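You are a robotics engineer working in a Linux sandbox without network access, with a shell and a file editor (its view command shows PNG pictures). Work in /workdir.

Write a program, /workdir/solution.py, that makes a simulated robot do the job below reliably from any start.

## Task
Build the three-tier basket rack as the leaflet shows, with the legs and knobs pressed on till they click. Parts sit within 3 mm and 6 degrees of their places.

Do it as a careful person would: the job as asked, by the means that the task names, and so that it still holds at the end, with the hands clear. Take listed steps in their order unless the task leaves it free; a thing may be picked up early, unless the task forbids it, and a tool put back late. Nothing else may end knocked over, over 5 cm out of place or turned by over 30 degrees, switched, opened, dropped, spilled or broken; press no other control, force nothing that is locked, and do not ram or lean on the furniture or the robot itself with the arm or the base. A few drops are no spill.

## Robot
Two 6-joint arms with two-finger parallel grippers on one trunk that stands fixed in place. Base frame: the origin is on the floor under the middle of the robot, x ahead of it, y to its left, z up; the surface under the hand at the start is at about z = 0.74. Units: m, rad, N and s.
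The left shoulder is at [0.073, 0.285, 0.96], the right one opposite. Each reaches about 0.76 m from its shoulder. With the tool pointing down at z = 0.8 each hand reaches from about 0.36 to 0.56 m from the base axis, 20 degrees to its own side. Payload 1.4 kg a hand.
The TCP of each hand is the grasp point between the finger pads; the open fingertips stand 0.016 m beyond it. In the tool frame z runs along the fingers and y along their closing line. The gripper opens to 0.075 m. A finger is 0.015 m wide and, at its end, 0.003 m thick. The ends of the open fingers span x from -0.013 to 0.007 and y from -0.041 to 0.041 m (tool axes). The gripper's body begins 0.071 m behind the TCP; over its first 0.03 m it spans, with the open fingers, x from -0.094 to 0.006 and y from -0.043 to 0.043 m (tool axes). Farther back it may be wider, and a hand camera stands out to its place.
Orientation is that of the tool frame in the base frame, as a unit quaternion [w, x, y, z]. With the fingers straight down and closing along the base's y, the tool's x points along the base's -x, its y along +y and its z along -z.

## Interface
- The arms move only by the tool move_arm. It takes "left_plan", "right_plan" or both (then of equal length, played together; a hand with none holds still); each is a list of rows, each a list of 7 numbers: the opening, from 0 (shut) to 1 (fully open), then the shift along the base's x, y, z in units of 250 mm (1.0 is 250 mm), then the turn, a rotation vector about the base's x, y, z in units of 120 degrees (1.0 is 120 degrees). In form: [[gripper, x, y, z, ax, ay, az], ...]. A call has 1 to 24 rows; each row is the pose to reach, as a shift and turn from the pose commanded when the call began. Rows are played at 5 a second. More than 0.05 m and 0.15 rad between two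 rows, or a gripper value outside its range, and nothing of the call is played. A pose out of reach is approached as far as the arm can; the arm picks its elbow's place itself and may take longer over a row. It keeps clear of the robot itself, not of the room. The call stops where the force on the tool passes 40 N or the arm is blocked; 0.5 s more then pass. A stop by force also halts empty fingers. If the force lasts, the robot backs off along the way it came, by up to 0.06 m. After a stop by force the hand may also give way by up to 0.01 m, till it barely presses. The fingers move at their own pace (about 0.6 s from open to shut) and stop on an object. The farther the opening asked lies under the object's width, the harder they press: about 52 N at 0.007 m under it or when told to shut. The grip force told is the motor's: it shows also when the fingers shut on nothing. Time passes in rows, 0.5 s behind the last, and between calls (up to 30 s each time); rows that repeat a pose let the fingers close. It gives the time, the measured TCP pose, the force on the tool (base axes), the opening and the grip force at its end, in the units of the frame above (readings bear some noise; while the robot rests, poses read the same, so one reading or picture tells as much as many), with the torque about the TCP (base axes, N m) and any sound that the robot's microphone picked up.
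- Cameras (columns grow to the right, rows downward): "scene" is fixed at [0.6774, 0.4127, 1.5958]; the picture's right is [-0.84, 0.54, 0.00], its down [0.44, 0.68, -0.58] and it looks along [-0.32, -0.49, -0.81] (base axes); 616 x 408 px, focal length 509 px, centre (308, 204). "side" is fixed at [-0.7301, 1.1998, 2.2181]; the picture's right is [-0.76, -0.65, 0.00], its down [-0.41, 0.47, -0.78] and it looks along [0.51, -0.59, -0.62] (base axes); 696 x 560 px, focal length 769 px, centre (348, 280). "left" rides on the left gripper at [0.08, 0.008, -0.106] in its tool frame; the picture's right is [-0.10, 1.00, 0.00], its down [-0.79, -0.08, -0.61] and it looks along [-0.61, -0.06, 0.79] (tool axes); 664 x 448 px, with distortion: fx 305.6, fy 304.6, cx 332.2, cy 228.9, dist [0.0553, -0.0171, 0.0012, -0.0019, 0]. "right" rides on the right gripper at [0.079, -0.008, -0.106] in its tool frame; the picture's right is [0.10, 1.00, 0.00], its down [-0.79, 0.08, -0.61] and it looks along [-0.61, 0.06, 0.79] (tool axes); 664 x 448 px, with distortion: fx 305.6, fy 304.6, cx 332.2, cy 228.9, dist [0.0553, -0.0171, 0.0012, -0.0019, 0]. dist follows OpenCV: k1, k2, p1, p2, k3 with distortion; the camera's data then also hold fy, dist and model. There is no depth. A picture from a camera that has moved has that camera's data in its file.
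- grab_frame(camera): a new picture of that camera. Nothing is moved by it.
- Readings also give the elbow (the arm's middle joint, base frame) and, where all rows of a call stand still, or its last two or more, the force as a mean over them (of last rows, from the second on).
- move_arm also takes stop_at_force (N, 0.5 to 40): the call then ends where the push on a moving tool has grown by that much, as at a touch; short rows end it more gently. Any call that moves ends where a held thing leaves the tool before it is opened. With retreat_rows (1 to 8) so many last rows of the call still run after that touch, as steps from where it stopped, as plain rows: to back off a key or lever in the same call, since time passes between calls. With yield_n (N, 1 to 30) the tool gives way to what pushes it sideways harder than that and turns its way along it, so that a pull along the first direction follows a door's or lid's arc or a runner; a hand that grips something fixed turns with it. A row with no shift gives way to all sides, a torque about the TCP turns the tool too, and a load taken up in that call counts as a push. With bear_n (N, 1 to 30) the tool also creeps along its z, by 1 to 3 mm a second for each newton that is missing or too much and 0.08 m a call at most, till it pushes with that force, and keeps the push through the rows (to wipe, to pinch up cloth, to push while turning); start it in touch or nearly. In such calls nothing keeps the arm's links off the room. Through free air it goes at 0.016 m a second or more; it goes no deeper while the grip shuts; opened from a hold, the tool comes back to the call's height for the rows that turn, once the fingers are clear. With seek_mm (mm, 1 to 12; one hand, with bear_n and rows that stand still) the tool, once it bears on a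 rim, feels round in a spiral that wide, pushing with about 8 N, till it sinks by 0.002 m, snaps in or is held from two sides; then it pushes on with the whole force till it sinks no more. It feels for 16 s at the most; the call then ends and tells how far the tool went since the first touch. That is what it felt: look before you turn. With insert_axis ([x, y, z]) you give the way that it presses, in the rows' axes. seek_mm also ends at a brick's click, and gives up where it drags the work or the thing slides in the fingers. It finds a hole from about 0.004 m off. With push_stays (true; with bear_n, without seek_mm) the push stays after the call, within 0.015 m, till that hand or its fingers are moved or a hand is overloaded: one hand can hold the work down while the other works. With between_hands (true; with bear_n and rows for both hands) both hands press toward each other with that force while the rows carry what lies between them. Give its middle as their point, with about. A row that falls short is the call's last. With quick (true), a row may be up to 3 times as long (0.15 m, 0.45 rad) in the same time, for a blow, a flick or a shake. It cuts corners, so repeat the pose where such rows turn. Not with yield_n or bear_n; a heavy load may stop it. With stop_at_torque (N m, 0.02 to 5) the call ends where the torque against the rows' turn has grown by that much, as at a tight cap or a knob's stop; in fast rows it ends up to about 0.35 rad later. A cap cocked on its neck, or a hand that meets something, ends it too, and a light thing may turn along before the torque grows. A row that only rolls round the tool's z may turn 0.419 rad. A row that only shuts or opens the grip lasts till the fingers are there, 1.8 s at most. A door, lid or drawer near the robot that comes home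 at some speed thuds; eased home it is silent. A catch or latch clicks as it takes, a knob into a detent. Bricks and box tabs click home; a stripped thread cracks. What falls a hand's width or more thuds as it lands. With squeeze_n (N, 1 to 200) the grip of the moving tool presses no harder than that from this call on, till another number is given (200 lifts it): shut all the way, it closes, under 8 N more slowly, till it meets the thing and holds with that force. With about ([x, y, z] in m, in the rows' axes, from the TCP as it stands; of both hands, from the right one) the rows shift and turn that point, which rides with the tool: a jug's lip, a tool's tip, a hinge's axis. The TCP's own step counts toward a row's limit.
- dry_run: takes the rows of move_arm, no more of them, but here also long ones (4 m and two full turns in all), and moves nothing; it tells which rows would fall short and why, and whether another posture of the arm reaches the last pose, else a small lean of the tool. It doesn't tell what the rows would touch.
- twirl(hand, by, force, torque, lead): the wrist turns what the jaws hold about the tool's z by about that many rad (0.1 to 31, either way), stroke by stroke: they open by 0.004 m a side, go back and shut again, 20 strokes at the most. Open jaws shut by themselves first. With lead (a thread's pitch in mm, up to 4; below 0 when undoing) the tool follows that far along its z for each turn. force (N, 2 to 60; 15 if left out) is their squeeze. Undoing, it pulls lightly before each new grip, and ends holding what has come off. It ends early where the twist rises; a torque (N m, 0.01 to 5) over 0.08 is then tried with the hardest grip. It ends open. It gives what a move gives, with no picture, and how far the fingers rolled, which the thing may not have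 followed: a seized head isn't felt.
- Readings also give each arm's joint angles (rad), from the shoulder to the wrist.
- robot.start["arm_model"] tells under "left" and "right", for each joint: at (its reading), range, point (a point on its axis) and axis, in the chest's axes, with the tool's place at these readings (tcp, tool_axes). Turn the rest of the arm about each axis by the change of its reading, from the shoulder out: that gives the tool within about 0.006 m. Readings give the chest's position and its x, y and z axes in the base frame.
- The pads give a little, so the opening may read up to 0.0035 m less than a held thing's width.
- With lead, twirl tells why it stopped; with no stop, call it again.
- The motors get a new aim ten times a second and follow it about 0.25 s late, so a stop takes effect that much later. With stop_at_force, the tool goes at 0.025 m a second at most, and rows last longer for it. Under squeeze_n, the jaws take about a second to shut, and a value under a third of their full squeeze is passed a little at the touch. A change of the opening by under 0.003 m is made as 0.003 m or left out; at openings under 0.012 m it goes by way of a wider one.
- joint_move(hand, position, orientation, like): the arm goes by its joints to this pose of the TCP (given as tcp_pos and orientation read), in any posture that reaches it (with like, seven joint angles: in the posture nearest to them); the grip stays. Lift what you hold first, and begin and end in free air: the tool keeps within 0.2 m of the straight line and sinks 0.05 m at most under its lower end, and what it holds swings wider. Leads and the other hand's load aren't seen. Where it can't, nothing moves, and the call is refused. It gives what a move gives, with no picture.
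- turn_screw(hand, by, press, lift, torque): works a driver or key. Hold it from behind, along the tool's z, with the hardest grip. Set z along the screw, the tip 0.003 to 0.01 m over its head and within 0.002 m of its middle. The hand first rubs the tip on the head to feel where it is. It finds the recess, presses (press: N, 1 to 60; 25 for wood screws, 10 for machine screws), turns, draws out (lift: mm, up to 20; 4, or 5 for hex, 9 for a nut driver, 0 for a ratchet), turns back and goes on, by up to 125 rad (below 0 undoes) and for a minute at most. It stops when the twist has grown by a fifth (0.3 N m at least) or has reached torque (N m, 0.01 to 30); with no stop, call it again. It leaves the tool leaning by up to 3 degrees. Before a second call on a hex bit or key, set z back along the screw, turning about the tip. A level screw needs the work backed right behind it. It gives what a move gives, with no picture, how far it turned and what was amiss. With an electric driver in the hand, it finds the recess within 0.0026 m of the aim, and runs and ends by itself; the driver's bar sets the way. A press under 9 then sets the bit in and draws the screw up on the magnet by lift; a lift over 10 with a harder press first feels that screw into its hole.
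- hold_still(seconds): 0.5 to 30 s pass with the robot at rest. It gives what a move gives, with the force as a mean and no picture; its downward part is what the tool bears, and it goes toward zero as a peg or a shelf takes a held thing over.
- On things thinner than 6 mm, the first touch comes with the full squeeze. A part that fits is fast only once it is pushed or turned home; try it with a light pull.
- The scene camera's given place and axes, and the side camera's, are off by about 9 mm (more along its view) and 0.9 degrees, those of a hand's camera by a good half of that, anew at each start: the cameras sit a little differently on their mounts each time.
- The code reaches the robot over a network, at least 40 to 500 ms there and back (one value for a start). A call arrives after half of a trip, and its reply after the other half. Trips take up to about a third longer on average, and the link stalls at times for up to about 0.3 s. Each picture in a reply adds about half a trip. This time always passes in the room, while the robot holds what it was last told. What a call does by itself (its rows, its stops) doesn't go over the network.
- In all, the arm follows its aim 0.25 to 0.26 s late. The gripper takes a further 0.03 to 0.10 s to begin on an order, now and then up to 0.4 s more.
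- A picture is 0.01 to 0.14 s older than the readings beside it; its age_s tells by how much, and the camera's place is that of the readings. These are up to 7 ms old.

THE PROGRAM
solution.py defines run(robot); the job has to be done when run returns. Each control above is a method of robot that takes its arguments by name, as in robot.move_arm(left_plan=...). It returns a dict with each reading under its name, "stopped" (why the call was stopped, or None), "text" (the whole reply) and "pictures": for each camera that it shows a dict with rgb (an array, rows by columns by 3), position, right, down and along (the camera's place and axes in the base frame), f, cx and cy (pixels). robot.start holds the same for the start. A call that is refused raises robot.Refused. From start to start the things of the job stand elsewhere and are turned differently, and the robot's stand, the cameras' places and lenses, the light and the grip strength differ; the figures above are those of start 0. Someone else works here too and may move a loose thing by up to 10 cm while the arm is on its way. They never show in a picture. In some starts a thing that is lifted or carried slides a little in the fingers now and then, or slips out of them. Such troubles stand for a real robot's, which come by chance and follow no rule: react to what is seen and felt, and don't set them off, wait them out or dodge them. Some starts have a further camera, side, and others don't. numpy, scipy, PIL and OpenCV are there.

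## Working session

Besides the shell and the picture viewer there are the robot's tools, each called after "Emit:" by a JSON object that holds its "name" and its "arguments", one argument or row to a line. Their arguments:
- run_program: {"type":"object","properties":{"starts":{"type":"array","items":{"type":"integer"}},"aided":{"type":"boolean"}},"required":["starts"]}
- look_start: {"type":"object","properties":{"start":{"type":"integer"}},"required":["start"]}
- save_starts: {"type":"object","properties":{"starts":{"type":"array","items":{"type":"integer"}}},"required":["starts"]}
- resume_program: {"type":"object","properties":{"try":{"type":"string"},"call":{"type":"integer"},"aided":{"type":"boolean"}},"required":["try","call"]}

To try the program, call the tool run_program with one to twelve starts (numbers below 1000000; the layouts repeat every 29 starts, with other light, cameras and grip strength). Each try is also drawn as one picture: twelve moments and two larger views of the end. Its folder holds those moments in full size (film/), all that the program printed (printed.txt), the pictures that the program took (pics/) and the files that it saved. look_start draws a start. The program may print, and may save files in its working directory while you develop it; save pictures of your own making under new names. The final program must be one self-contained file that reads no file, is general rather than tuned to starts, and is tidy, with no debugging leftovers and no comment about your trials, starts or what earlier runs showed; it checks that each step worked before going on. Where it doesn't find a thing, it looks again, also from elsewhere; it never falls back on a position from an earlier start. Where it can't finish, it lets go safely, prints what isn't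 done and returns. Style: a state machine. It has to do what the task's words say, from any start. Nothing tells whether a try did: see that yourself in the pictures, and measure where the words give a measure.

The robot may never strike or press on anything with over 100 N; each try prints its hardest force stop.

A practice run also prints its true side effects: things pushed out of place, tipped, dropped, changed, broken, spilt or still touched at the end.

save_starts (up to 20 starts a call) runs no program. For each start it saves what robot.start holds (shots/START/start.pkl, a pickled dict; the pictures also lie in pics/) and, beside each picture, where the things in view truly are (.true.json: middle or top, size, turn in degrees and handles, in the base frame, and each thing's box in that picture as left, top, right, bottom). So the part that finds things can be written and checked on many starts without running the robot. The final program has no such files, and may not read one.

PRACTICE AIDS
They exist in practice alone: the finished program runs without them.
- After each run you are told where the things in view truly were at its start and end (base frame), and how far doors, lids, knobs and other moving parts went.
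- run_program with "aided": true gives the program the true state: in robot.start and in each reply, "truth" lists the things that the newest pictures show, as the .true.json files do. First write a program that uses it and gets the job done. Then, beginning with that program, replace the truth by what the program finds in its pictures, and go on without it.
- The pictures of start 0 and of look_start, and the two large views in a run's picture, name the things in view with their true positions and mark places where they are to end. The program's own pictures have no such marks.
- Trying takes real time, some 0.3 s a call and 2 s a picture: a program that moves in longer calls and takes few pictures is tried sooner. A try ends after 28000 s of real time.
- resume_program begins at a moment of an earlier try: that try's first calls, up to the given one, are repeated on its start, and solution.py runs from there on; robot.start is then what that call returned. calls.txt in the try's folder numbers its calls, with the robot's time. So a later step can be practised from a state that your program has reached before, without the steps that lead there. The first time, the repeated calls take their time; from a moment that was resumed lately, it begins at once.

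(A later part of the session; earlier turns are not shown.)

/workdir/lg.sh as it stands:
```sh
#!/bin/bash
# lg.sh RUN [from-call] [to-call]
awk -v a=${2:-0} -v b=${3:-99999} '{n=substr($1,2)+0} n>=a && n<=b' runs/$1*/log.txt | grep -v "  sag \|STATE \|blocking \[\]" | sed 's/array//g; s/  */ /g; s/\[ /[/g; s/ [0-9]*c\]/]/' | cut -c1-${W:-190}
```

```bash
cd /workdir && W=130 ./lg.sh 029_start107 466 540 | grep -v "rack shown" | cut -d']' -f2- | cut -c1-110; ls runs/029_start107/dev | grep "^v0\(4[89]\|5[0-3]\)" | tr '\n' ' '
```

```text
 focus leg shown 1.00 score 0.69 edges 0.75 [-35.62 -46.32 0. -0. -0. -179.91] [0. 0. -2.06 0.29 -0.16 -0. ]
 PRINT there is no room to grip the leg that way
 aside leg 6.66247713002294
 PLAN white leg r c1.9 at[594. -135. 758.] tilt27 -> pass r c0.3 at[326. 195. 875.] tilt42 l c0.7 at[329. 241.
 focus leg shown 0.93 score 0.77 edges 0.77 [2.01 -1.06 0. 0. -0. 0.21] [0. 0. -0.92 0.05 -0.02 0. ]
 restance [2. -1.05 0. 0. 0. 0.21]
 at grasp [1.18 -0.76 1.25 0.25 -0.67 -0.19]
 closed 18.599999999999998 20.0
 held leg shown 0.53 score 0.64 edges 0.58 [1.61 0.22 1.23 -0.27 -3.59 -0.33]
 pass fit [6.36 -5.82 -3.8 0.04 -0. -0.04] shown 0.80 score 0.67 edges 0.61
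 at grasp [-1.2 -0.15 0.19 0.18 -0.35 -0.15]
 closed 18.599999999999998 20.0
 held leg shown 0.67 score 0.67 edges 0.68 [1.04 -0.11 -2.39 -0.36 4.11 0.22]
 held leg shown 0.67 score 0.67 edges 0.69 [-0.74 -0.11 1.08 -0.03 0.85 0.04]
 aligned [3.01 -3.28 8.62 -0.78 -1. 0. ]
 held leg shown 0.67 score 0.67 edges 0.67 [-0.48 -0.04 0.68 0.01 0.53 0. ]
 aligned [3.56 -4.15 8.39 -0.94 -0.93 0. ]
 held leg shown 0.68 score 0.74 edges 0.72 [0.57 0.05 0.29 0.12 -1.09 -0.08]
 aligned [3.84 -4.51 8.12 -2.49 -1.88 0.01]
 down 0.0 [9.78 -12.91 21.46 -3.32 -2.81 0.01] [0.5 -0.6 10.1]
 nudged [10.5 -12.4 21.77 -3.52 -2.84 0.01] [-5.4 7. 3.4]
 wiggled [6.89 -7.81 22.71 -2.39 -1.93 0.01] [1.7 -0.2 3.2]
 wiggled [6.82 -8.63 22.48 -1.15 -0.93 0. ] [-0.2 0.7 3.9]
 wiggled [5.67 -9.22 22.71 -1.49 -1.54 0. ] [-0.6 1.8 2. ]
 wiggled [8.01 -7.1 22.58 -1.9 -1.27 0.01] [-3.4 3.3 -0.1]
 seen [10.15 -12.69 22.45 -2.01 -1.27 0. ]
 held leg shown 0.68 score 0.70 edges 0.71 [-2.53 0.01 0.62 -0.09 12.6 0.07]
 PRINT the leg has slid in the fingers
 PLAN white leg l c0.0 at[368. -95. 957.] tilt30 -> SEAT l c1.3 at[359. -85. 933.] tilt43 grasp [-3. 0. 49.] [
 held leg shown 0.68 score 0.70 edges 0.74 [-0.63 -0.05 0.45 -0.06 1.27 0.07]
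 held leg shown 0.68 score 0.72 edges 0.76 [-1.66 -0.04 0.71 -0.08 4.29 0.09]
 aligned [1.65 -1.25 8.59 2.38 1.6 -0.01]
 held leg shown 0.68 score 0.74 edges 0.76 [0.04 -0.03 -0.03 -0.04 -0.02 0.05]
 aligned [2.1 -1.83 8.68 -1.46 -1.16 0. ]
 held leg shown 0.68 score 0.78 edges 0.76 [0. 0.01 0.01 0.01 0.05 -0.01]
 aligned [2.21 -1.86 8.77 -1.52 -1.17 0. ]
 down 0.0 [10.23 -14.48 23.77 -3.7 -2.66 0. ] [-0.6 1.5 10.3]
 nudged [10.15 -14.25 24.07 -3.77 -2.8 0. ] [-0.9 3.3 6.2]
 wiggled [6.91 -10.36 25. -2.76 -1.98 0. ] [2. -2. 3.]
 wiggled [6.84 -10.18 25.06 -1.77 -1.22 0. ] [1.3 -1.4 5.7]
 wiggled [5.38 -10.09 24.93 -1.79 -1.68 0. ] [-1.3 1.9 0.4]
 wiggled [7.86 -8.19 25.1 -1.99 -1.27 0. ] [-0.5 0.2 2.9]
 seen [0.68 0.33 24.67 -2.04 -1.13 -0. ]
 held leg shown 0.68 score 0.71 edges 0.75 [-0.02 -0.01 -0.01 0.01 -0.09 -0.01]
 held leg shown 0.68 score 0.79 edges 0.76 [0.01 0. -0.01 -0. 0.02 0. ]
 aligned [1.73 -0.72 8.66 -1.25 -0.62 0. ]
 held leg shown 0.68 score 0.76 edges 0.76 [0.03 0.02 -0.04 0.01 0.01 -0.01]
 aligned [1.81 -0.88 8.71 -0.91 -0.75 -0. ]
 held leg shown 0.68 score 0.76 edges 0.74 [0. -0. -0.02 -0.01 -0.07 0.01]
 aligned [1.71 -0.89 8.84 -1.47 -1.26 -0. ]
 down 0.0 [7.4 -14.82 24.12 -4.06 -2.75 -0. ] [-1.2 0.5 11.8]
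 nudged [8.36 -12.61 24.64 -3.92 -2.9 -0. ] [-0.5 1.2 10.3]
 wiggled [4.92 -6.06 25.06 -2.38 -2.06 -0. ] [-0.5 0.7 4.1]
 wiggled [5.53 -6.65 25.02 -1.24 -1.04 -0. ] [-3.1 3. 5.1]
 wiggled [4.25 -7.33 25. -1.69 -1.58 -0. ] [0.2 1.5 5.4]
 wiggled [6.88 -5.45 24.78 -2.13 -1.45 -0. ] [0.2 -0.9 6. ]
 seen [-0.19 1.16 24.84 -2.02 -1.46 -0. ]
 held leg shown 0.68 score 0.78 edges 0.76 [0.02 -0.01 -0.04 -0.02 -0. 0.02]
 held leg shown 0.68 score 0.76 edges 0.74 [0.03 0. -0.02 0.01 -0. -0.01]
 aligned [-1.76 3.06 8.82 -1.27 -0.86 -0. ]
 held leg shown 0.68 score 0.71 edges 0.71 [-0.02 0.01 0.02 -0. 0.06 0. ]
 aligned [-2.07 3.12 8.9 -1.68 -1.39 -0. ]
 held leg shown 0.68 score 0.76 edges 0.74 [0.02 -0. -0.02 -0.01 -0.07 0.01]
 aligned [-2.15 3.05 9. -1.87 -1.36 -0. ]
 down 0.0 [11.34 -22.27 24. -4.81 -3.25 -0.01] [-1.1 1.5 12.3]
 nudged [12.51 -21.46 24.51 -4.78 -3.09 -0.01] [-1. 1.1 8.7]
v0484_97.jpg v0486_98.jpg v0488_99.jpg v0490_100.jpg v0497_101.jpg v0499_102.jpg v0502_103.jpg v0504_104.jpg v0506_105.jpg v0508_106.jpg v0515_107.jpg v0517_108.jpg v0519_109.jpg v0521_110.jpg v0523_111.jpg v0530_112.jpg v0532_113.jpg v0534_114.jpg v0536_115.jpg v0538_116.jpg 
```

```bash
cd /workdir && ls runs/029_start107/dev | grep "^v0\(46\|47\)" | tr '\n' ' '; python3 - <<'EOF'
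import cv2,glob,numpy as np
fs=[sorted(glob.glob(f'runs/029_start107/dev/v{c:04d}_*.jpg'))[0] for c in (466,469,484,486) if glob.glob(f'runs/029_start107/dev/v{c:04d}_*.jpg')]
fs=sorted(glob.glob('runs/029_start107/dev/v04[678]*.jpg'))[1:7]; print(fs)
ims=[cv2.imread(f)[120:520,250:750] for f in fs]
cv2.imwrite('tmp/a.png',np.vstack([np.hstack(ims[:3]),np.hstack(ims[3:6])]))
EOF
cat src/g_*.py
```

```text
v0460_92.jpg v0466_93.jpg v0468_94.jpg v0474_95.jpg v0476_96.jpg ['runs/029_start107/dev/v0466_93.jpg', 'runs/029_start107/dev/v0468_94.jpg', 'runs/029_start107/dev/v0474_95.jpg', 'runs/029_start107/dev/v0476_96.jpg', 'runs/029_start107/dev/v0484_97.jpg', 'runs/029_start107/dev/v0486_98.jpg']


# ---------------------------------------------------------------- finding parts in a picture

BENCH_LOW, BENCH_HIGH = np.array([0.19, -0.78]), np.array([0.87, 0.62])
MADE_OUT = 0.55
UNUSUAL = 0.09


def loose(shift, turn, lift=0.7 * MM, lean=0.2 * DEG):
    """Standard deviations of a pose that is free mostly in the plane."""
    return np.array([shift, shift, lift, lean, lean, turn])


class Evidence:
    """How well one picture bears out a body at its pose."""

    def __init__(self, view, body, others):
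        match = Match(view, body, others, False)
        self.shown = self.edges = self.fill = self.spill = self.score = 0.0
        if match.outer.sum() < 12:
            return
        relative = inv(view.world()) @ body.world()
        self.shown = len(match.points) / max(len(body.shape.in_sight(inv(relative)[:3, 3])[0]), 1)
        match.search(1.5)
        self.edges = np.average((np.abs(match.errors()) < 1.0) & (match.weights > 0), weights=0.4 + 0.6 * match.outer)
        pixels, normals = view.project(match.in_camera())[match.outer], match.normals[match.outer]
        like = view.likeness(body.colour)
        self.fill = (sample(like, pixels[:, None] - normals[:, None] * [[2], [3.5], [5]]) > 0).any(1).mean()
        self.spill = (sample(like, pixels[:, None] + normals[:, None] * [[2.5], [4]]) > 0.3).all(1).mean()
        self.score = 0.6 * self.edges + 0.4 * self.fill - 0.5 * self.spill + 0.08 * (body.kind is HOLDER)


def lattice(*steps):
    """Nudges on a grid, given by (largest, step) in mm or degrees for each of the six axes, or 0 for none."""
    ticks = [np.arange(-step[0], step[0] + 0.01, step[1]) if step else [0.0] for step in steps]
    return np.stack(np.meshgrid(*ticks), -1).reshape(-1, 6) * ([MM] * 3 + [DEG] * 3)


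def locate(view, bodies, free, others, searches, least=MADE_OUT):
    """Fit the bodies in several ways from the same start, and keep the fit that bears the first of them out best. A
    search is a reach in pixels, or a lattice of nudges to be tried on the first free node."""
    nodes, best = list(free), None
    priors = [node.place for node in nodes]
    for search in searches:
        spreads, reach = dict(free), search
        if not np.isscalar(search):
            spreads[nodes[0]], reach = np.maximum(free[nodes[0]], search.max(0) / 3), 3
            view.scan(bodies, others, nodes[0], search, spreads[nodes[0]])
        Fit([view], spreads, bodies, others, reach)
        seen = Evidence(view, bodies[0], others)
        if not best or seen.edges > best[0].edges + 0.04:
            best = seen, [node.place for node in nodes]
        for node, prior in zip(nodes, priors):
            node.place = prior
        if best[0].edges > 0.76:
            break
    for node, place in zip(nodes, best[1] if best[0].edges >= least else priors):
        node.place = place
    return best[0]


LEG_SIDES = np.vstack([ring(0, 0, z * MM, (10 if z < 60 else 5.5) * MM, 14) for z in range(2, 72, 4)])
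LEG_MOUTH = np.vstack([ring(0, 0, 0, radius * MM, 8) for radius in (1.5, 3.5)])
ROLLS = lattice((24, 2), (4, 4 / 3), 0, 0, 0, (8, 4))
NUDGES = lattice((4, 1), (4, 1), 0, 0, 0, (6, 2))


def shading(view, leg, others, nudges):
    """The poses of a lying leg for nudges along, across and round it, and how well the picture has each white on
    top, dark in the socket and not white beyond its outline."""
    eye = apply(inv(leg.place), view.world()[:3, 3])
    top = LEG_SIDES[unit(LEG_SIDES * [1, 1, 0]) @ leg.place[2, :3] > 0.4]
    top = top[(leg.shape.hit(eye, top - eye) > 1 - 1.5 * MM / np.linalg.norm(eye)) & view.unhidden(leg, top, others)]
    top = top[view.shown(apply(inv(view.world()) @ leg.place, top))[1]]
    rim, _, normals, outer = view.outline(leg, others)
    frame = flat_pose(*leg.middle(), math.atan2(leg.place[1, 2], leg.place[0, 2]))
    places = frame @ poses(nudges[:, :3], turns(nudges[:, 5], 2)) @ inv(frame) @ leg.place
    if len(top) < 8 or outer.sum() < 16:
        return places, np.zeros(len(places))
    cameras = inv(view.world()) @ places

    def share(colour, points, aside=0):
        pixels = view.project(points @ np.swapaxes(cameras[:, :3, :3], 1, 2) + cameras[:, None, :3, 3]) + aside
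        return (1 + sample(view.likeness(colour), pixels).mean(1)) / 2

    socket, stud = np.clip(np.array([-1, 1]) * unit(eye)[2] / 2 - 0.1, 0, 0.25)
    return places, (share("white", top) - share("white", rim[outer][::2], 2 * normals[outer][::2])
                    - socket * (1 - share("dark", LEG_MOUTH)) - stud * share("dark", LEG_MOUTH + leg.shape.high * EZ))


def settle(view, part, others, free, searches):
    """Fit a loose part to a picture. A lying leg has too faint an outline, and is fitted by its shading, both ways round."""
    if part.kind is not LEG or abs(part.place[2, 2]) > 0.5:
        return locate(view, [part] + part.contents, free, others, searches, 0)
    fits, priors = [], [node.place for node in free]
    for turn in (0, math.pi):
        part.place = pose(part.middle()) @ flat_pose(0, 0, 0, turn) @ pose(-part.middle()) @ part.place
        for _ in range(2):
            places, scores = shading(view, part, others, ROLLS)
            part.place = places[(scores - 0.1 * np.abs(ROLLS) @ [1, 1, 0, 0, 0, 0.05]).argmax()]
        seen = locate(view, [part], {**free, part: np.minimum(free[part], loose(2 * MM, 3 * DEG))}, others, (3, NUDGES), 0)
        seen.score = 0.35 * seen.edges + 0.65 * shading(view, part, others, np.zeros((1, 6)))[1][0]
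        fits.append((seen, [node.place for node in free]))
        for node, prior in zip(free, priors):
            node.place = prior
    seen, places = fits[int(fits[1][0].score > fits[0][0].score + 0.01)]
    for node, place in zip(free, places):
        node.place = place
    return seen


def unexplained(view, colour, known):
    """The likeness to a colour, without what the known bodies account for or may hide."""
    like = view.likeness(colour)
    for body in known:
        mask = view.silhouette(body.shape, body.world())
        if body.colour == colour:
            like[cv2.dilate(mask, disc(3)) > 0] = 0
        else:
            like[(mask > 0) & (like < 0)] *= 0.3
    return like


class Blob:
    """A patch of one colour, in a window of the picture that is scaled to suit a kind of part."""

    def __init__(self, view, kind, like, mask, floor):
        self.view, self.kind, self.floor = view, kind, floor
        self.centre = np.array([columns.mean(), rows.mean()])
        self.point = view.point_at(self.centre, floor + min(kind.shape.middle[2], 0.02))
        if self.point is None or (self.point[:2] < BENCH_LOW).any() or (self.point[:2] > BENCH_HIGH).any():
            self.point = None
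            return
        seen = apply(inv(view.world()), self.point)
        reach = kind.shape.radius * view.focus[0] * np.linalg.norm(seen) / seen[2] ** 2
        self.scale, self.rim = min(1.0, 36 / reach), disc(int(min(reach, 36) / 6) + 1)
        self.area = len(rows) * self.scale ** 2
        self.low = np.array([columns.min(), rows.min()]) - 1.5 * reach
        size = ((np.array([columns.max(), rows.max()]) + 1.5 * reach - self.low) * self.scale).astype(int)
        near = np.where(cv2.dilate(mask, disc(3)) > 0, like, np.minimum(like, 0))
        to_window = np.c_[np.eye(2) * self.scale, (0.5 - self.low) * self.scale - 0.5]
        self.like, self.unlike = (cv2.warpAffine(cv2.blur(np.maximum(sign * near, 0), (round(1 / self.scale),) * 2),
                                                 to_window, tuple(int(n) for n in size)) for sign in (1, -1))

    def drawn(self, place):
        return self.view.silhouette(self.kind.shape, place, self.scale, self.low, self.like.shape)

    def slid(self, place, start, end):
        """The pose slid along its floor as from one pixel to another."""
        start, end = (self.view.point_at(pixel, self.point[2]) for pixel in (start, end))
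        return None if start is None or end is None else pose(end - start) @ place

    def guess(self, rest, yaw):
        """The pose of this rest and yaw whose silhouette overlaps the patch best, and that overlap."""
        place = flat_pose(self.point[0], self.point[1], self.floor, yaw) @ rest
        for _ in range(2):
            mask = self.drawn(place)
            m = cv2.moments(mask * (self.like + self.unlike + 0.05))
            if m["m00"] < 3 or self.area < 0.15 * m["m00"]:
                return 0.0, place
            centre = self.low + np.array([m["m10"], m["m01"]]) / m["m00"] / self.scale
            place = self.slid(place, centre, self.centre)
            if place is None:
                return 0.0, place
        mask = self.drawn(place)
        wide = cv2.dilate(mask, self.rim)
        x, y, w, h = cv2.boundingRect(wide)
        if w < 3:
            return 0.0, place
        mask, wide = (a[y:y + h, x:x + w].astype(np.float32) for a in (mask, wide))
        inside, wrong, whole = (cv2.matchTemplate(a, b, cv2.TM_CCORR)
                                for a, b in ((self.like, mask), (self.unlike, mask), (self.like, wide)))
        overlap = inside / (whole + wrong + 0.2 * (mask.sum() - inside - wrong) + 1)
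        _, best, _, at = cv2.minMaxLoc(overlap)
        place = self.slid(place, self.centre, self.centre + (np.array(at) - [x, y]) / self.scale)
        return (0.0 if place is None else best), place

    def guesses(self, rests):
        if self.point is None:
            return []
        return [self.guess(rest, yaw) for rest in rests
                for yaw in np.arange(0, 2 * math.pi / (self.kind.fold if abs(rest[2, 2]) > 0.99 else 1), 15 * DEG)]


def floor_under(view, mask, known):
    """The level of the basket's floor, or else the bench, on which a patch of the picture lies."""
    pixel, floors = np.argwhere(mask).mean(0)[::-1], [TABLE]
    for basket in known:
        if basket.kind is BASKET and basket.world()[2, 2] > 0.99:
            floor = basket.world()[2, 3] + FLOOR
            point = view.point_at(pixel, floor + 8 * MM)
            if point is not None and (np.abs(apply(inv(basket.world()), point)[:2]) < POSTS[-1, :2]).all():
                floors.append(floor)
    return max(floors)


def find(view, kind, colour, known, rests=None, free=None, least=0.7, level=TABLE):
    """The parts of a kind that a picture shows besides the known bodies, best first."""
    found = []
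    like = unexplained(view, colour, known)
    if kind is HOLDER:
        like = np.maximum(like, cv2.morphologyEx(np.minimum(like, 1), cv2.MORPH_CLOSE, disc(14)))
    solid = cv2.morphologyEx((like > 0.3).astype(np.uint8), cv2.MORPH_CLOSE, disc(1))
    count, labels, stats, _ = cv2.connectedComponentsWithStats(solid)
    blobs = [(labels == k).astype(np.uint8) for k in range(1, count) if stats[k, 4] > 40]
    while blobs:
        blob = blobs.pop()
        floor = level if kind in (BASKET, HOLDER) else floor_under(view, blob, known)
        options = Blob(view, kind, like, blob, floor).guesses(rests or kind.rests)
        options.sort(key=lambda option: -option[0])
        tried, best = [], None
        for score, place in options:
            if score < max(0.4, options[0][0] - 0.18) or len(tried) == 4:
                break
            if any(kind.alike(place, other) for other in tried):
                continue
            tried.append(place)
            part = Part(kind, colour, place)
            seen = settle(view, part, known + found + part.contents, {part: loose(0.01, 0.2) if free is None else free},
                          (12 if kind.shape.radius > 0.04 else 7,))
            part.score = seen.score - 0.1 * (1 - seen.shown) - UNUSUAL * kind.tipped(place)
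            if seen.shown > 0.4 and part.score > (best.score if best else least):
                part.distance = np.linalg.norm(part.middle() - view.world()[:3, 3]) / seen.shown ** 0.5
                part.place, best = kind.level(part.place, place) if free is None else part.place, part
        if best:
            found.append(best)
            taken = cv2.dilate(view.silhouette(kind.shape, best.place), disc(2)) > 0
            like[taken] = 0
            if (blob[taken] > 0).any() and blob[~taken].sum() > 0.25 * blob[taken].sum():
                blobs.append(blob * ~taken)
    return sorted(found, key=lambda part: -part.score)
```

View /workdir/tmp/a.png

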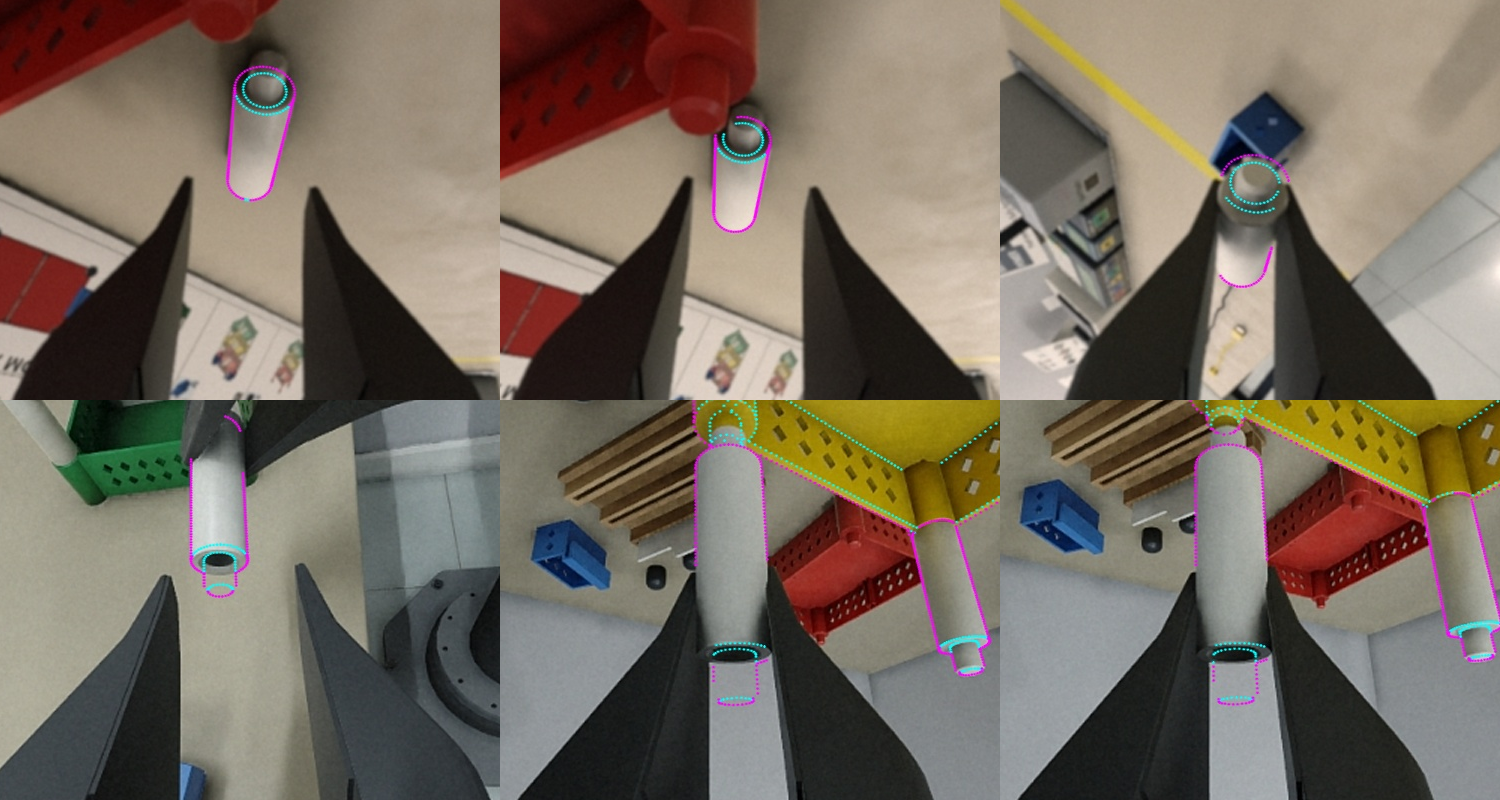

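```bash
cd /workdir; wc -l src/*.py; ls; cat src/m_job.py
```

```text
   116 src/a_geom.py
   147 src/b_shape.py
   140 src/c_parts.py
   307 src/d_vision.py
   211 src/e_arm.py
   124 src/f_kinds.py
   233 src/g_find.py
   126 src/h_world.py
   308 src/i_plan.py
   202 src/j_rig.py
   253 src/k_scout.py
   383 src/l_hands.py
   475 src/m_job.py
   131 src/z_dev.py
  3156 total
armdata.pkl
armdata2.pkl
build.py
cal5.py
d1.py
d2.py
d3.py
d4.py
d5.py
dimfit.py
dv.py
e1.py
e2.py
e3.py
e4.py
e5.py
e6.py
e7.py
ed.py
legt.py
lg.sh
mont.py
mounts.pkl
old
old_x
pics
pl.sh
plan29.py
runs
shots
sim.py
snap.sh
snaps
solution.py
sp.sh
src
start0
sv.py
t1.py
t10.py
t11.py
t12.py
t13.py
t14.py
t15.py
t16.py
t17.py
t18.py
t2.py
t20.py
t21.py
t22.py
t23.py
t24.py
t3.py
t30.py
t31.py
t32.py
t33.py
t34.py
t35.py
t36.py
t37.py
t38.py
t4.py
t5.py
t6.py
t7.py
t8.py
t9.py
tmp


# ---------------------------------------------------------------- choosing what to do

AWKWARD = 4.3


def footprint_gap(place, points):
    """How far, seen from above, the nearest of the points lies outside a basket at this pose."""
    outside = np.abs(apply(inv(place), points)[:, :2]) - BASKET.shape.high[:2]
    return np.linalg.norm(np.maximum(outside, 0), axis=1).min()


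def floor_points(kind):
    """Points that fill a kind of part as seen from above."""
    xs, ys = (np.linspace(low, high, int((high - low) / 0.02) + 2) for low, high in zip(kind.shape.low[:2], kind.shape.high[:2]))
    return np.vstack([kind.skin, [(x, y, kind.shape.middle[2]) for x in xs for y in ys]])


def cheapest(options):
    return min(filter(None, options), key=lambda option: option.cost, default=None)


def first(options):
    return next(filter(None, options), None)


class Foreman:
    """Chooses the site, the next part and the way to move it."""

    def __init__(self, world, planner, scout):
        self.world, self.planner, self.scout = world, planner, scout
        self.steps = leaflet()
        self.site = self.steps[0][0]
        self.failures, self.stuck, self.reserved, self.waiting = [], [], [], []
        self.costs = {}
        self.area = None

    def open_seats(self):
        return [seat for step in self.steps for seat in step if not seat.part]

    def step(self):
        """The open seats of the first step that has any, the farthest from the robot first."""
        step = first([seat for seat in step if not seat.part] for step in self.steps) or []
        return sorted(step, key=lambda seat: -seat.world()[0, 3])

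    def supply(self):
        """The parts that would do for this step."""
        seat = self.step()[0]
        return [part for part in self.scout.sure(seat.kind, seat.colour) if not part.built]

    def loose_parts(self):
        return [part for part in self.world.parts if not part.built and part.kind is not HOLDER]

    def on_site(self):
        """The parts that keep the first basket off the site: they lie there, or it would shut them off for good."""
        return [part for part in self.loose_parts() if not self.site.part and part.colour != self.site.colour and (
            footprint_gap(self.site.world(), apply(part.world(), floor_points(part.kind))) < 0.012
            or self.stuck.count(part) < 2 and self.effort(part, [self.site]) > self.effort(part) + 4)]

    def choose_site(self):
        """Where both arms can reach all of the rack, with little in the way."""
        green = self.supply()[0]
        others = [(part, apply(part.world(), floor_points(part.kind))) for part in self.world.parts if part is not green]
        needed = [self.ways(part)[3:4] for part in self.loose_parts() if part in self.stuck]

        def cost(place):
            x, y = place[:2, 3]
            total = ((x - 0.435) / 0.04) ** 4 + ((y + 0.02) / 0.07) ** 4 + (wrap(yaw_of(place) - 90 * DEG, math.pi) / (14 * DEG)) ** 2
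            for part, points in others:
                room = footprint_gap(place, points)
                if part.kind is HOLDER:
                    total += max(0.1 - room, 0) * 40 + 100 * (room < 0.03)
                else:
                    total += (50 if part in self.stuck else 6 if part.kind is BASKET else 1) * (room < 0.015) + 0.4 * (room < 0.035)
            total += 20 * sum(way.clearance(BASKET.shape, place) < 4 * MM for ways in needed for way in ways)
            points = apply(place, floor_points(BASKET))
            return total + 30 * (~self.world.bare(points)).mean() + 2000 * max(self.world.near + 0.018 - points[:, 0].min(), 0)

        options = [flat_pose(x, y, TABLE, yaw * DEG) for x in np.arange(0.39, 0.505, 0.01) for y in np.arange(-0.15, 0.11, 0.015)
                   for yaw in (80, 90, 100)]
        self.site.place = min(options, key=cost)
        if self.area is None:
            kit = np.vstack([points for _, points in others] + [apply(place, BASKET.skin) for place in (green.place, self.site.place)])
            self.area = ConvexHull(kit[:, :2]).equations

    def ranked(self, stances, at):
        """The stances at a part or seat, the best first; those like one that has failed are disliked."""
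        for stance in stances:
            stance.at = at
            stance.cost += sum(math.exp(-(size_of(gap(stance.tool, failed.tool)) / 0.03) ** 2)
                               for failed in self.failures if failed.arm is stance.arm)
        return sorted(stances, key=lambda stance: stance.cost)

    def takes(self, part, place=None, skip=()):
        place = part.world() if place is None else place
        return self.ranked([stance for arm in self.world.arms for stance in self.planner.stances(
            arm, part.kind.grasps, place @ part.kind.spins, lift_of(part), [part, *skip])], part)

    def strokes(self, part, skip):
        return self.ranked([stroke for arm in self.world.arms for stroke in self.planner.strokes(arm, part, skip)], part)

    def puts(self, seat, skip, takes=None):
        """The stances at a seat; with takes, only those with their grasps."""
        stances = []
        for arm in self.world.arms:
            grasps = seat.kind.grasps + ([arm.grasp] if arm.held else [])
            if takes is not None:
                grasps = list(dict.fromkeys(take.grasp for take in takes if take.arm is arm))
            if grasps:
                stances += self.planner.stances(arm, grasps, seat.world() @ seat.kind.spins, seat.rise, skip, bool(seat.parent),
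                                                PRESSES[1] * seat.clicks)
        return self.ranked(stances, seat)

    def ways(self, part, seats=()):
        """The takes of a part, or else the strokes, if no loose part were in the way and these seats were filled."""
        self.world.ghosts, skip = [seat.ghost for seat in seats], self.loose_parts()
        ways = self.takes(part, skip=skip)
        if part.parent is None and (not ways or ways[0].cost > 4):
            ways = sorted(ways + self.strokes(part, skip), key=lambda way: way.cost)
        self.world.ghosts = []
        return ways

    def effort(self, part, seats=(), shift=np.zeros(3), rank=0):
        """The cost of the best of these ways, or of a lower rank, if the part lay a little aside."""
        place, part.place = part.place, pose(shift) @ part.place
        key = part, (part.world() // 0.004).tobytes(), (self.site.place // 0.01).tobytes(), frozenset(self.open_seats()) - set(seats)
        if key not in self.costs:
            self.costs[key] = sorted(way.cost + 3 * isinstance(way, Stroke) for way in self.ways(part, seats)) + [99] * 4
        part.place = place
        return self.costs[key][rank]

    def efforts(self, part, seats=()):
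        """The effort, and for a small part near the rack also what it would be with bad luck."""
        near = part.kind is not BASKET and part.moves < 2 and footprint_gap(self.site.place, part.middle()[None]) < 0.22
        return np.array([self.effort(part, seats)] + [self.effort(part, seats, shift, 3) for shift in ring(0, 0, 0, 0.012, 4) if near])

    def shut_off(self, part, seats):
        """Whether filling these seats might make a part hard to get."""
        return (self.efforts(part, seats) > np.maximum(self.efforts(part) + 0.8, 2.5)).any()

    def before(self, part):
        """The open seats up to the end of the last step that needs such a part, and the open seats of that step."""
        steps = [[seat for seat in step if not seat.part] for step in self.steps]
        last = max((k for k, step in enumerate(steps) if step and step[0].takes(part)), default=len(steps) - 1)
        return sum(steps[:last + (part.kind is not BASKET)], []), steps[last]

    def urgent(self):
        """The parts that are too far to be gripped or that the rack is about to shut off, the most pressing first."""
        parts = [part for part in self.loose_parts() if part in self.scout.sure(part.kind, part.colour) and (
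            (self.efforts(part).max() if self.site.part else self.effort(part)) > 4
            or self.shut_off(part, self.before(part)[0] if part in self.supply() else self.step()))]
        return sorted(parts, key=lambda part: (part in self.supply(), not self.shut_off(part, self.step()), self.effort(part)))

    def rescue(self):
        """A plan that moves an urgent part, if possible without harm to the others."""
        urgent = self.urgent()
        for part in urgent:
            self.waiting = [other for other in urgent if other is not part]
            plan, self.waiting = self.shift(part), []
            if plan:
                return plan
        return None

    def next_seats(self):
        """The far seats of this step, but for those where a part would be in the way."""
        step = self.step()
        return [seat for seat in step if seat.world()[0, 3] > step[0].world()[0, 3] - 0.06 and not self.on_site()
                and all(way.clearance(seat.kind.shape, seat.world()) > 4 * MM for way in self.reserved)
                and not any(self.shut_off(part, [seat]) for part in self.waiting)]

    def bring(self, takes):
        """The best plan that takes a part straight to one of the next seats."""
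        takes = [take for take in takes if take.at in self.supply()]
        skip = [take.at for take in takes[:1] if take.at is take.arm.held or not self.site.part]
        return cheapest(self.planner.connect(seat.kind, takes, self.puts(seat, skip), skip) for seat in self.next_seats() if takes)

    def deliver(self, takes):
        """The same; but where that is awkward, a plan that lays the part where it can be taken better."""
        plan = self.bring(takes)
        part = plan.take.at if plan else first(take.at for take in takes if take.at in self.supply())
        if not part or part.kind is DIVIDER or not self.next_seats() or plan and (plan.cost < AWKWARD or part.moves > 2):
            return plan
        takes = [take for take in takes if take.at is part]
        return self.set_aside(part, takes, [], self.next_seats(), plan.cost + 2 if plan else 20, np.inf) or plan

    def spots(self, part, rest, teams):
        """Free places for a part on the bench, among the kit and near an arm of each team, with their costs; the best first."""
        centres = np.vstack([RANDOM.uniform([0.26, -0.55], [0.62, 0.5], (1000, 2)), RANDOM.normal(part.middle()[:2], 0.08, (500, 2))])
        places = poses(np.insert(centres, 2, TABLE, 1), turns(RANDOM.uniform(0, 2 * math.pi, len(centres)), 2)) @ rest
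        points = floor_points(part.kind) @ np.swapaxes(places[:, :3, :3], 1, 2) + places[:, None, :3, 3]
        points[..., 2] = TABLE + 0.012
        others = cKDTree(np.vstack([apply(other.world(), floor_points(other.kind))[:, :2]
                                    for other in self.world.standing() if other is not part]))
        ok = self.world.bare(points).all(1) & (points[..., 0].min(1) > self.world.near + 0.025)
        ok &= (others.query(places[:, :2, 3])[0] > 0.016) & (cdist(centres, [arm.foot[:2] for arm in self.world.arms]).min(1) < 0.59)
        tried, spots = [failed.place[:3, 3] for failed in self.failures if isinstance(failed.at, Seat)], []
        for place, own in zip(places[ok], points[ok]):
            room, off_site = others.query(own[:, :2])[0].min() - 0.008, footprint_gap(self.site.world(), own)
            if room < 0.008 or off_site < 0.03 or any(np.linalg.norm(place[:3, 3] - at) < part.shape.radius for at in tried):
                continue
            room, dirty = min(room, self.world.foreign(own).min() - 0.01), ~self.world.clean(own)
            outside = (own[:, :2] @ self.area[:, :2].T + self.area[:, 2]).max(1)
            if room > 0.008 and outside.max() < 0.1 and not (dirty & (outside > 0)).any():
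                reach = max(min(np.linalg.norm((place[:3, 3] - arm.foot)[:2]) for arm in arms) for arms in teams if arms)
                spots.append((0.02 / min(room, 0.04) + 0.05 / min(off_site, 0.1) + 2 * off_site + 25 * max(outside.max(), 0)
                              + ((reach - 0.36) / 0.2) ** 2 + 10 * dirty.mean() ** 0.5, place))
        spots.sort(key=lambda spot: spot[0])
        return (spot for spot in spots if all(way.clearance(part.shape, spot[1]) > 8 * MM for way in self.reserved))

    def set_aside(self, part, takes, filled, seats, least=np.inf, fine=5):
        """A plan, cheaper than least, that lays a part on a free spot. When some seats have been filled, it must be
        possible to take it there; there is a fine unless it can then go straight to one of the other seats."""
        kind, best = part.kind, None
        ghosts = self.world.ghosts = [seat.ghost for seat in filled]
        later = [put for seat in seats for put in self.puts(seat, self.loose_parts() + [part, seat.ghost])]
        self.world.ghosts = []
        rest = min(kind.rests, key=lambda rest: all((rest @ kind.spins @ take.grasp.tool)[:, 2, 2].min() > -0.5 for take in takes))
        for arm in dict.fromkeys(put.arm for put in later):
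            for count, (cost, place) in enumerate(self.spots(part, rest, [{take.arm for take in takes}, [arm]])):
                if count > (30 if best else 150) or cost + (3.5 if count < 10 else 5.5) > least:
                    break
                plan = self.planner.connect(kind, takes, self.puts(Seat(kind, part.colour, place), [part], takes), [part], False)
                if plan and cost + plan.cost < least:
                    self.world.ghosts = ghosts
                    again = self.takes(part, place)
                    self.world.ghosts = []
                    then = self.planner.connect(kind, again, later, [part], False)
                    cost += plan.cost + (3 / len(again) + (then.cost if then else again[0].cost + fine) if again else np.inf)
                    if cost < least:
                        best, least = plan, cost
        log("aside", kind.name, least)
        return best

    def put_down(self, holding):
        """A plan that leaves a held part on the bench anyhow."""
        part, kind = holding.at, holding.at.kind
        for rest in kind.rests[:1 if kind is BASKET else None] + [kind.resting(holding.place[:3, :3])]:
            for _, place in itertools.islice(self.spots(part, rest, [[holding.arm]]), 100):
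                puts = self.puts(Seat(kind, part.colour, place), [part], [holding])
                if puts:
                    return Plan(holding, puts[0])
        return None

    def blockers(self, way):
        return [part for part in self.loose_parts() if part is not way.at and way.clearance(part.shape, part.world()) < 4 * MM]

    def move(self, part):
        """A plan that takes a part toward its seat if it is due, or else to a better spot."""
        takes = [take for take in self.takes(part) if take.cost < self.effort(part) + 2]
        plan = self.deliver(takes)
        if takes and not plan and part.kind is not DIVIDER and part.moves < 5:
            plan = self.set_aside(part, takes, *self.before(part))
        return plan

    def rake(self, part, leeway):
        """A plan that rakes a far part nearer, with a stroke not much worse than if no loose part were in the way."""
        if part.parent or self.effort(part, rank=3 * (leeway > 1 and part.kind is not BASKET)) < 2.5:
            return None
        least = min([stroke.cost for stroke in self.strokes(part, self.loose_parts())] + [99])
        return first(Plan(stroke) for stroke in self.strokes(part, [part]) if stroke.cost < least + leeway)

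    def clear_way(self, part, depth):
        """A plan that moves a part that keeps the hands from this one."""
        ways = {}
        for way in self.ways(part):
            ways.setdefault(tuple(self.blockers(way)), way)
        costs = {key: way.cost + sum(3 if other.kind is BASKET else 1.5 for other in key) for key, way in ways.items()}
        for key in itertools.takewhile(lambda key: key or not (self.reserved or self.waiting), sorted(costs, key=costs.get)[:4]):
            self.reserved.append(ways[key])
            plan = first(self.shift(other, depth - 1) for other in key if all(other is not way.at for way in self.reserved))
            self.reserved.pop()
            if plan:
                return plan
        return None

    def shift(self, part, depth=2):
        return self.move(part) or self.rake(part, 0.8) or depth and self.clear_way(part, depth) or self.rake(part, 9)

    def clear_site(self):
        """A plan that takes a part off the site. Where none of them can be moved, another site is chosen."""
        for _ in range(3):
            parts = sorted(self.on_site(), key=lambda part: (part.kind is not BASKET, self.effort(part)))
            plan = first(self.shift(part) for part in parts)
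            if plan or not parts:
                return plan
            self.stuck += parts
            self.choose_site()
        return None

    def plan(self):
        """The next move of a part, or None."""
        supply = sorted(self.supply(), key=self.effort)
        return (self.rescue() or self.clear_site()
                or self.deliver(sorted((take for part in supply for take in self.takes(part)), key=lambda take: take.cost))
                or first(self.shift(part) for part in supply))

    def replan(self, holding, persist):
        """What to do with a part that is in the hand: go on to its seat, or lay it down to take it anew."""
        part, plan = holding.at, self.bring([holding])
        if plan and (part.kind is DIVIDER or persist and part.kind.firm(holding.grasp) and plan.cost < AWKWARD):
            return plan
        return self.set_aside(part, [holding], *self.before(part)) or self.put_down(holding) or plan


# ---------------------------------------------------------------- the state machine

PATIENCE = 15


class Job:
    """Each state is a method that returns the next state."""

    def __init__(self, robot):
        self.rig = Rig(robot)
        self.world = World(self.rig.arms)
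        planner = Planner(self.world)
        self.mover = Mover(self.rig, planner)
        self.scout = Scout(self.rig, self.world, self.mover)
        self.hands = Hands(self.rig, self.world, planner, self.mover, self.scout)
        self.foreman = Foreman(self.world, planner, self.scout)
        self.plan = self.stance = self.trouble = None
        self.mated = False
        self.looks = self.troubles = self.detours = 0

    def run(self, state):
        while state:
            checkpoint(self, state)
            try:
                state = state()
            except Trouble as trouble:
                print(trouble)
                self.trouble, self.troubles = trouble, self.troubles + 1
                state = self.recover if self.troubles < PATIENCE else self.give_up

    def holder(self):
        return next((arm for arm in self.rig.arms if arm.held), None)

    def survey(self):
        self.scout.survey()
        self.looks = 12
        return self.decide

    def search(self):
        log("missing", [(k.name, c) for k, c in self.scout.missing()])
        self.looks -= 1
        self.scout.search()
        return self.decide

    def decide(self):
        seat, self.stance, self.trouble = first(self.foreman.step()), None, None
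        if self.holder():
            self.plan = self.foreman.replan(self.hands.holding(self.holder()), self.troubles % 3 > 0)
            if not self.plan:
                return self.give_up
            describe(self.plan)
            return self.hand_over if self.plan.give else self.put
        if not seat:
            return self.finish
        if self.looks > 0 and self.scout.missing():
            return self.search
        if not self.foreman.supply():
            self.looks = 5
            raise Trouble(f"no {seat.colour} {seat.kind.name} can be found")
        if seat is self.foreman.site and (self.troubles or not self.detours):
            self.foreman.choose_site()
            log("site", self.foreman.site.place[:2, 3], yaw_of(self.foreman.site.place) / DEG)
        self.plan = self.foreman.plan() if self.detours < 2 * PATIENCE else None
        if not self.plan:
            self.scout.doubt(self.foreman.supply()[0])
            self.looks = 4
            raise Trouble(f"there is no way to bring a {seat.colour} {seat.kind.name} to its place")
        describe(self.plan)
        return self.take if self.plan.put else self.rake

    def rake(self):
        self.stance, self.looks, self.detours = self.plan.take, max(self.looks, 4), self.detours + 1
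        self.hands.rake(self.stance)
        return self.decide

    def take(self):
        self.stance = self.plan.take
        self.hands.take(self.stance)
        return self.hand_over if self.plan.give else self.put

    def hand_over(self):
        self.stance = None
        self.hands.hand_over(self.plan.give, self.plan.receive)
        return self.put

    def put(self):
        self.stance = self.plan.put
        arm, part, seat = self.stance.arm, self.plan.take.at, self.stance.at
        if seat.parent:
            self.hands.mate(self.stance)
            self.stance, self.mated = None, True
            if seat.clicks:
                self.built(seat, part)
            self.hands.let_go(arm)
            return self.check
        self.hands.lay(self.stance)
        self.detours, part.moves = self.detours + 1, part.moves + 1
        if seat is self.foreman.site:
            seat.place = BASKET.level(part.place, seat.place)
            self.built(seat, part)
        return self.decide

    def check(self):
        """A part that clicked is home; any other must be seen on its seat."""
        arm, part, seat = self.plan.put.arm, self.plan.take.at, self.plan.put.at
        for attempt in range(3 * (not seat.part)):
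            if attempt or self.trouble:
                self.scout.face(arm, seat.ghost)
            seated = self.hands.check(arm, part, seat)
            if seated:
                self.built(seat, part)
            if seated is not None:
                break
        self.mated = False
        if not seat.part:
            self.foreman.failures.append(self.plan.put)
            if seated is None:
                self.scout.forget(part)
            raise Trouble(f"the {seat.kind.name} isn't on its seat")
        return self.decide

    def built(self, seat, part):
        seat.part, part.built, part.parent, part.place = part, True, seat, np.eye(4)
        self.troubles = self.detours = 0
        self.foreman.failures.clear()

    def recover(self):
        trouble, self.looks = self.trouble, max(self.looks, 8)
        if not self.world.parts:
            return self.survey
        if isinstance(trouble, Slipped):
            self.scout.forget(trouble.part)
            self.mover.glide(trouble.arm, raised(trouble.arm.node.place, 0.03))
        elif isinstance(trouble, Lost):
            arm = self.plan.put.arm
            self.mover.glide(arm, raised(arm.node.place, 0.03))
            self.mover.park(arm)
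            self.scout.refind(self.plan.put.at.parent)
        elif self.stance:
            self.foreman.failures.append(self.stance)
            if isinstance(trouble, Stopped) and self.stance.at in self.foreman.loose_parts() and not self.holder():
                self.scout.doubt(self.stance.at)
        return self.check if self.mated else self.decide

    def give_up(self):
        """Lay down what is held, if there is a place for it."""
        plan = self.holder() and self.foreman.put_down(self.hands.holding(self.holder()))
        try:
            if plan:
                self.hands.lay(plan.put)
        except Trouble as trouble:
            print(trouble)
        return self.finish

    def finish(self):
        for arm in self.rig.arms:
            try:
                if arm.held:
                    self.world.remove(arm.held)
                    self.hands.let_go(arm)
                self.mover.park(arm)
            except Trouble as trouble:
                print(trouble)
        undone = [f"{seat.colour} {seat.kind.name}" for seat in self.foreman.open_seats()]
        print("Not done: " + ", ".join(undone) if undone else "The rack is built.")


def run(robot):
    job = Job(robot)
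    job.run(job.survey)
```

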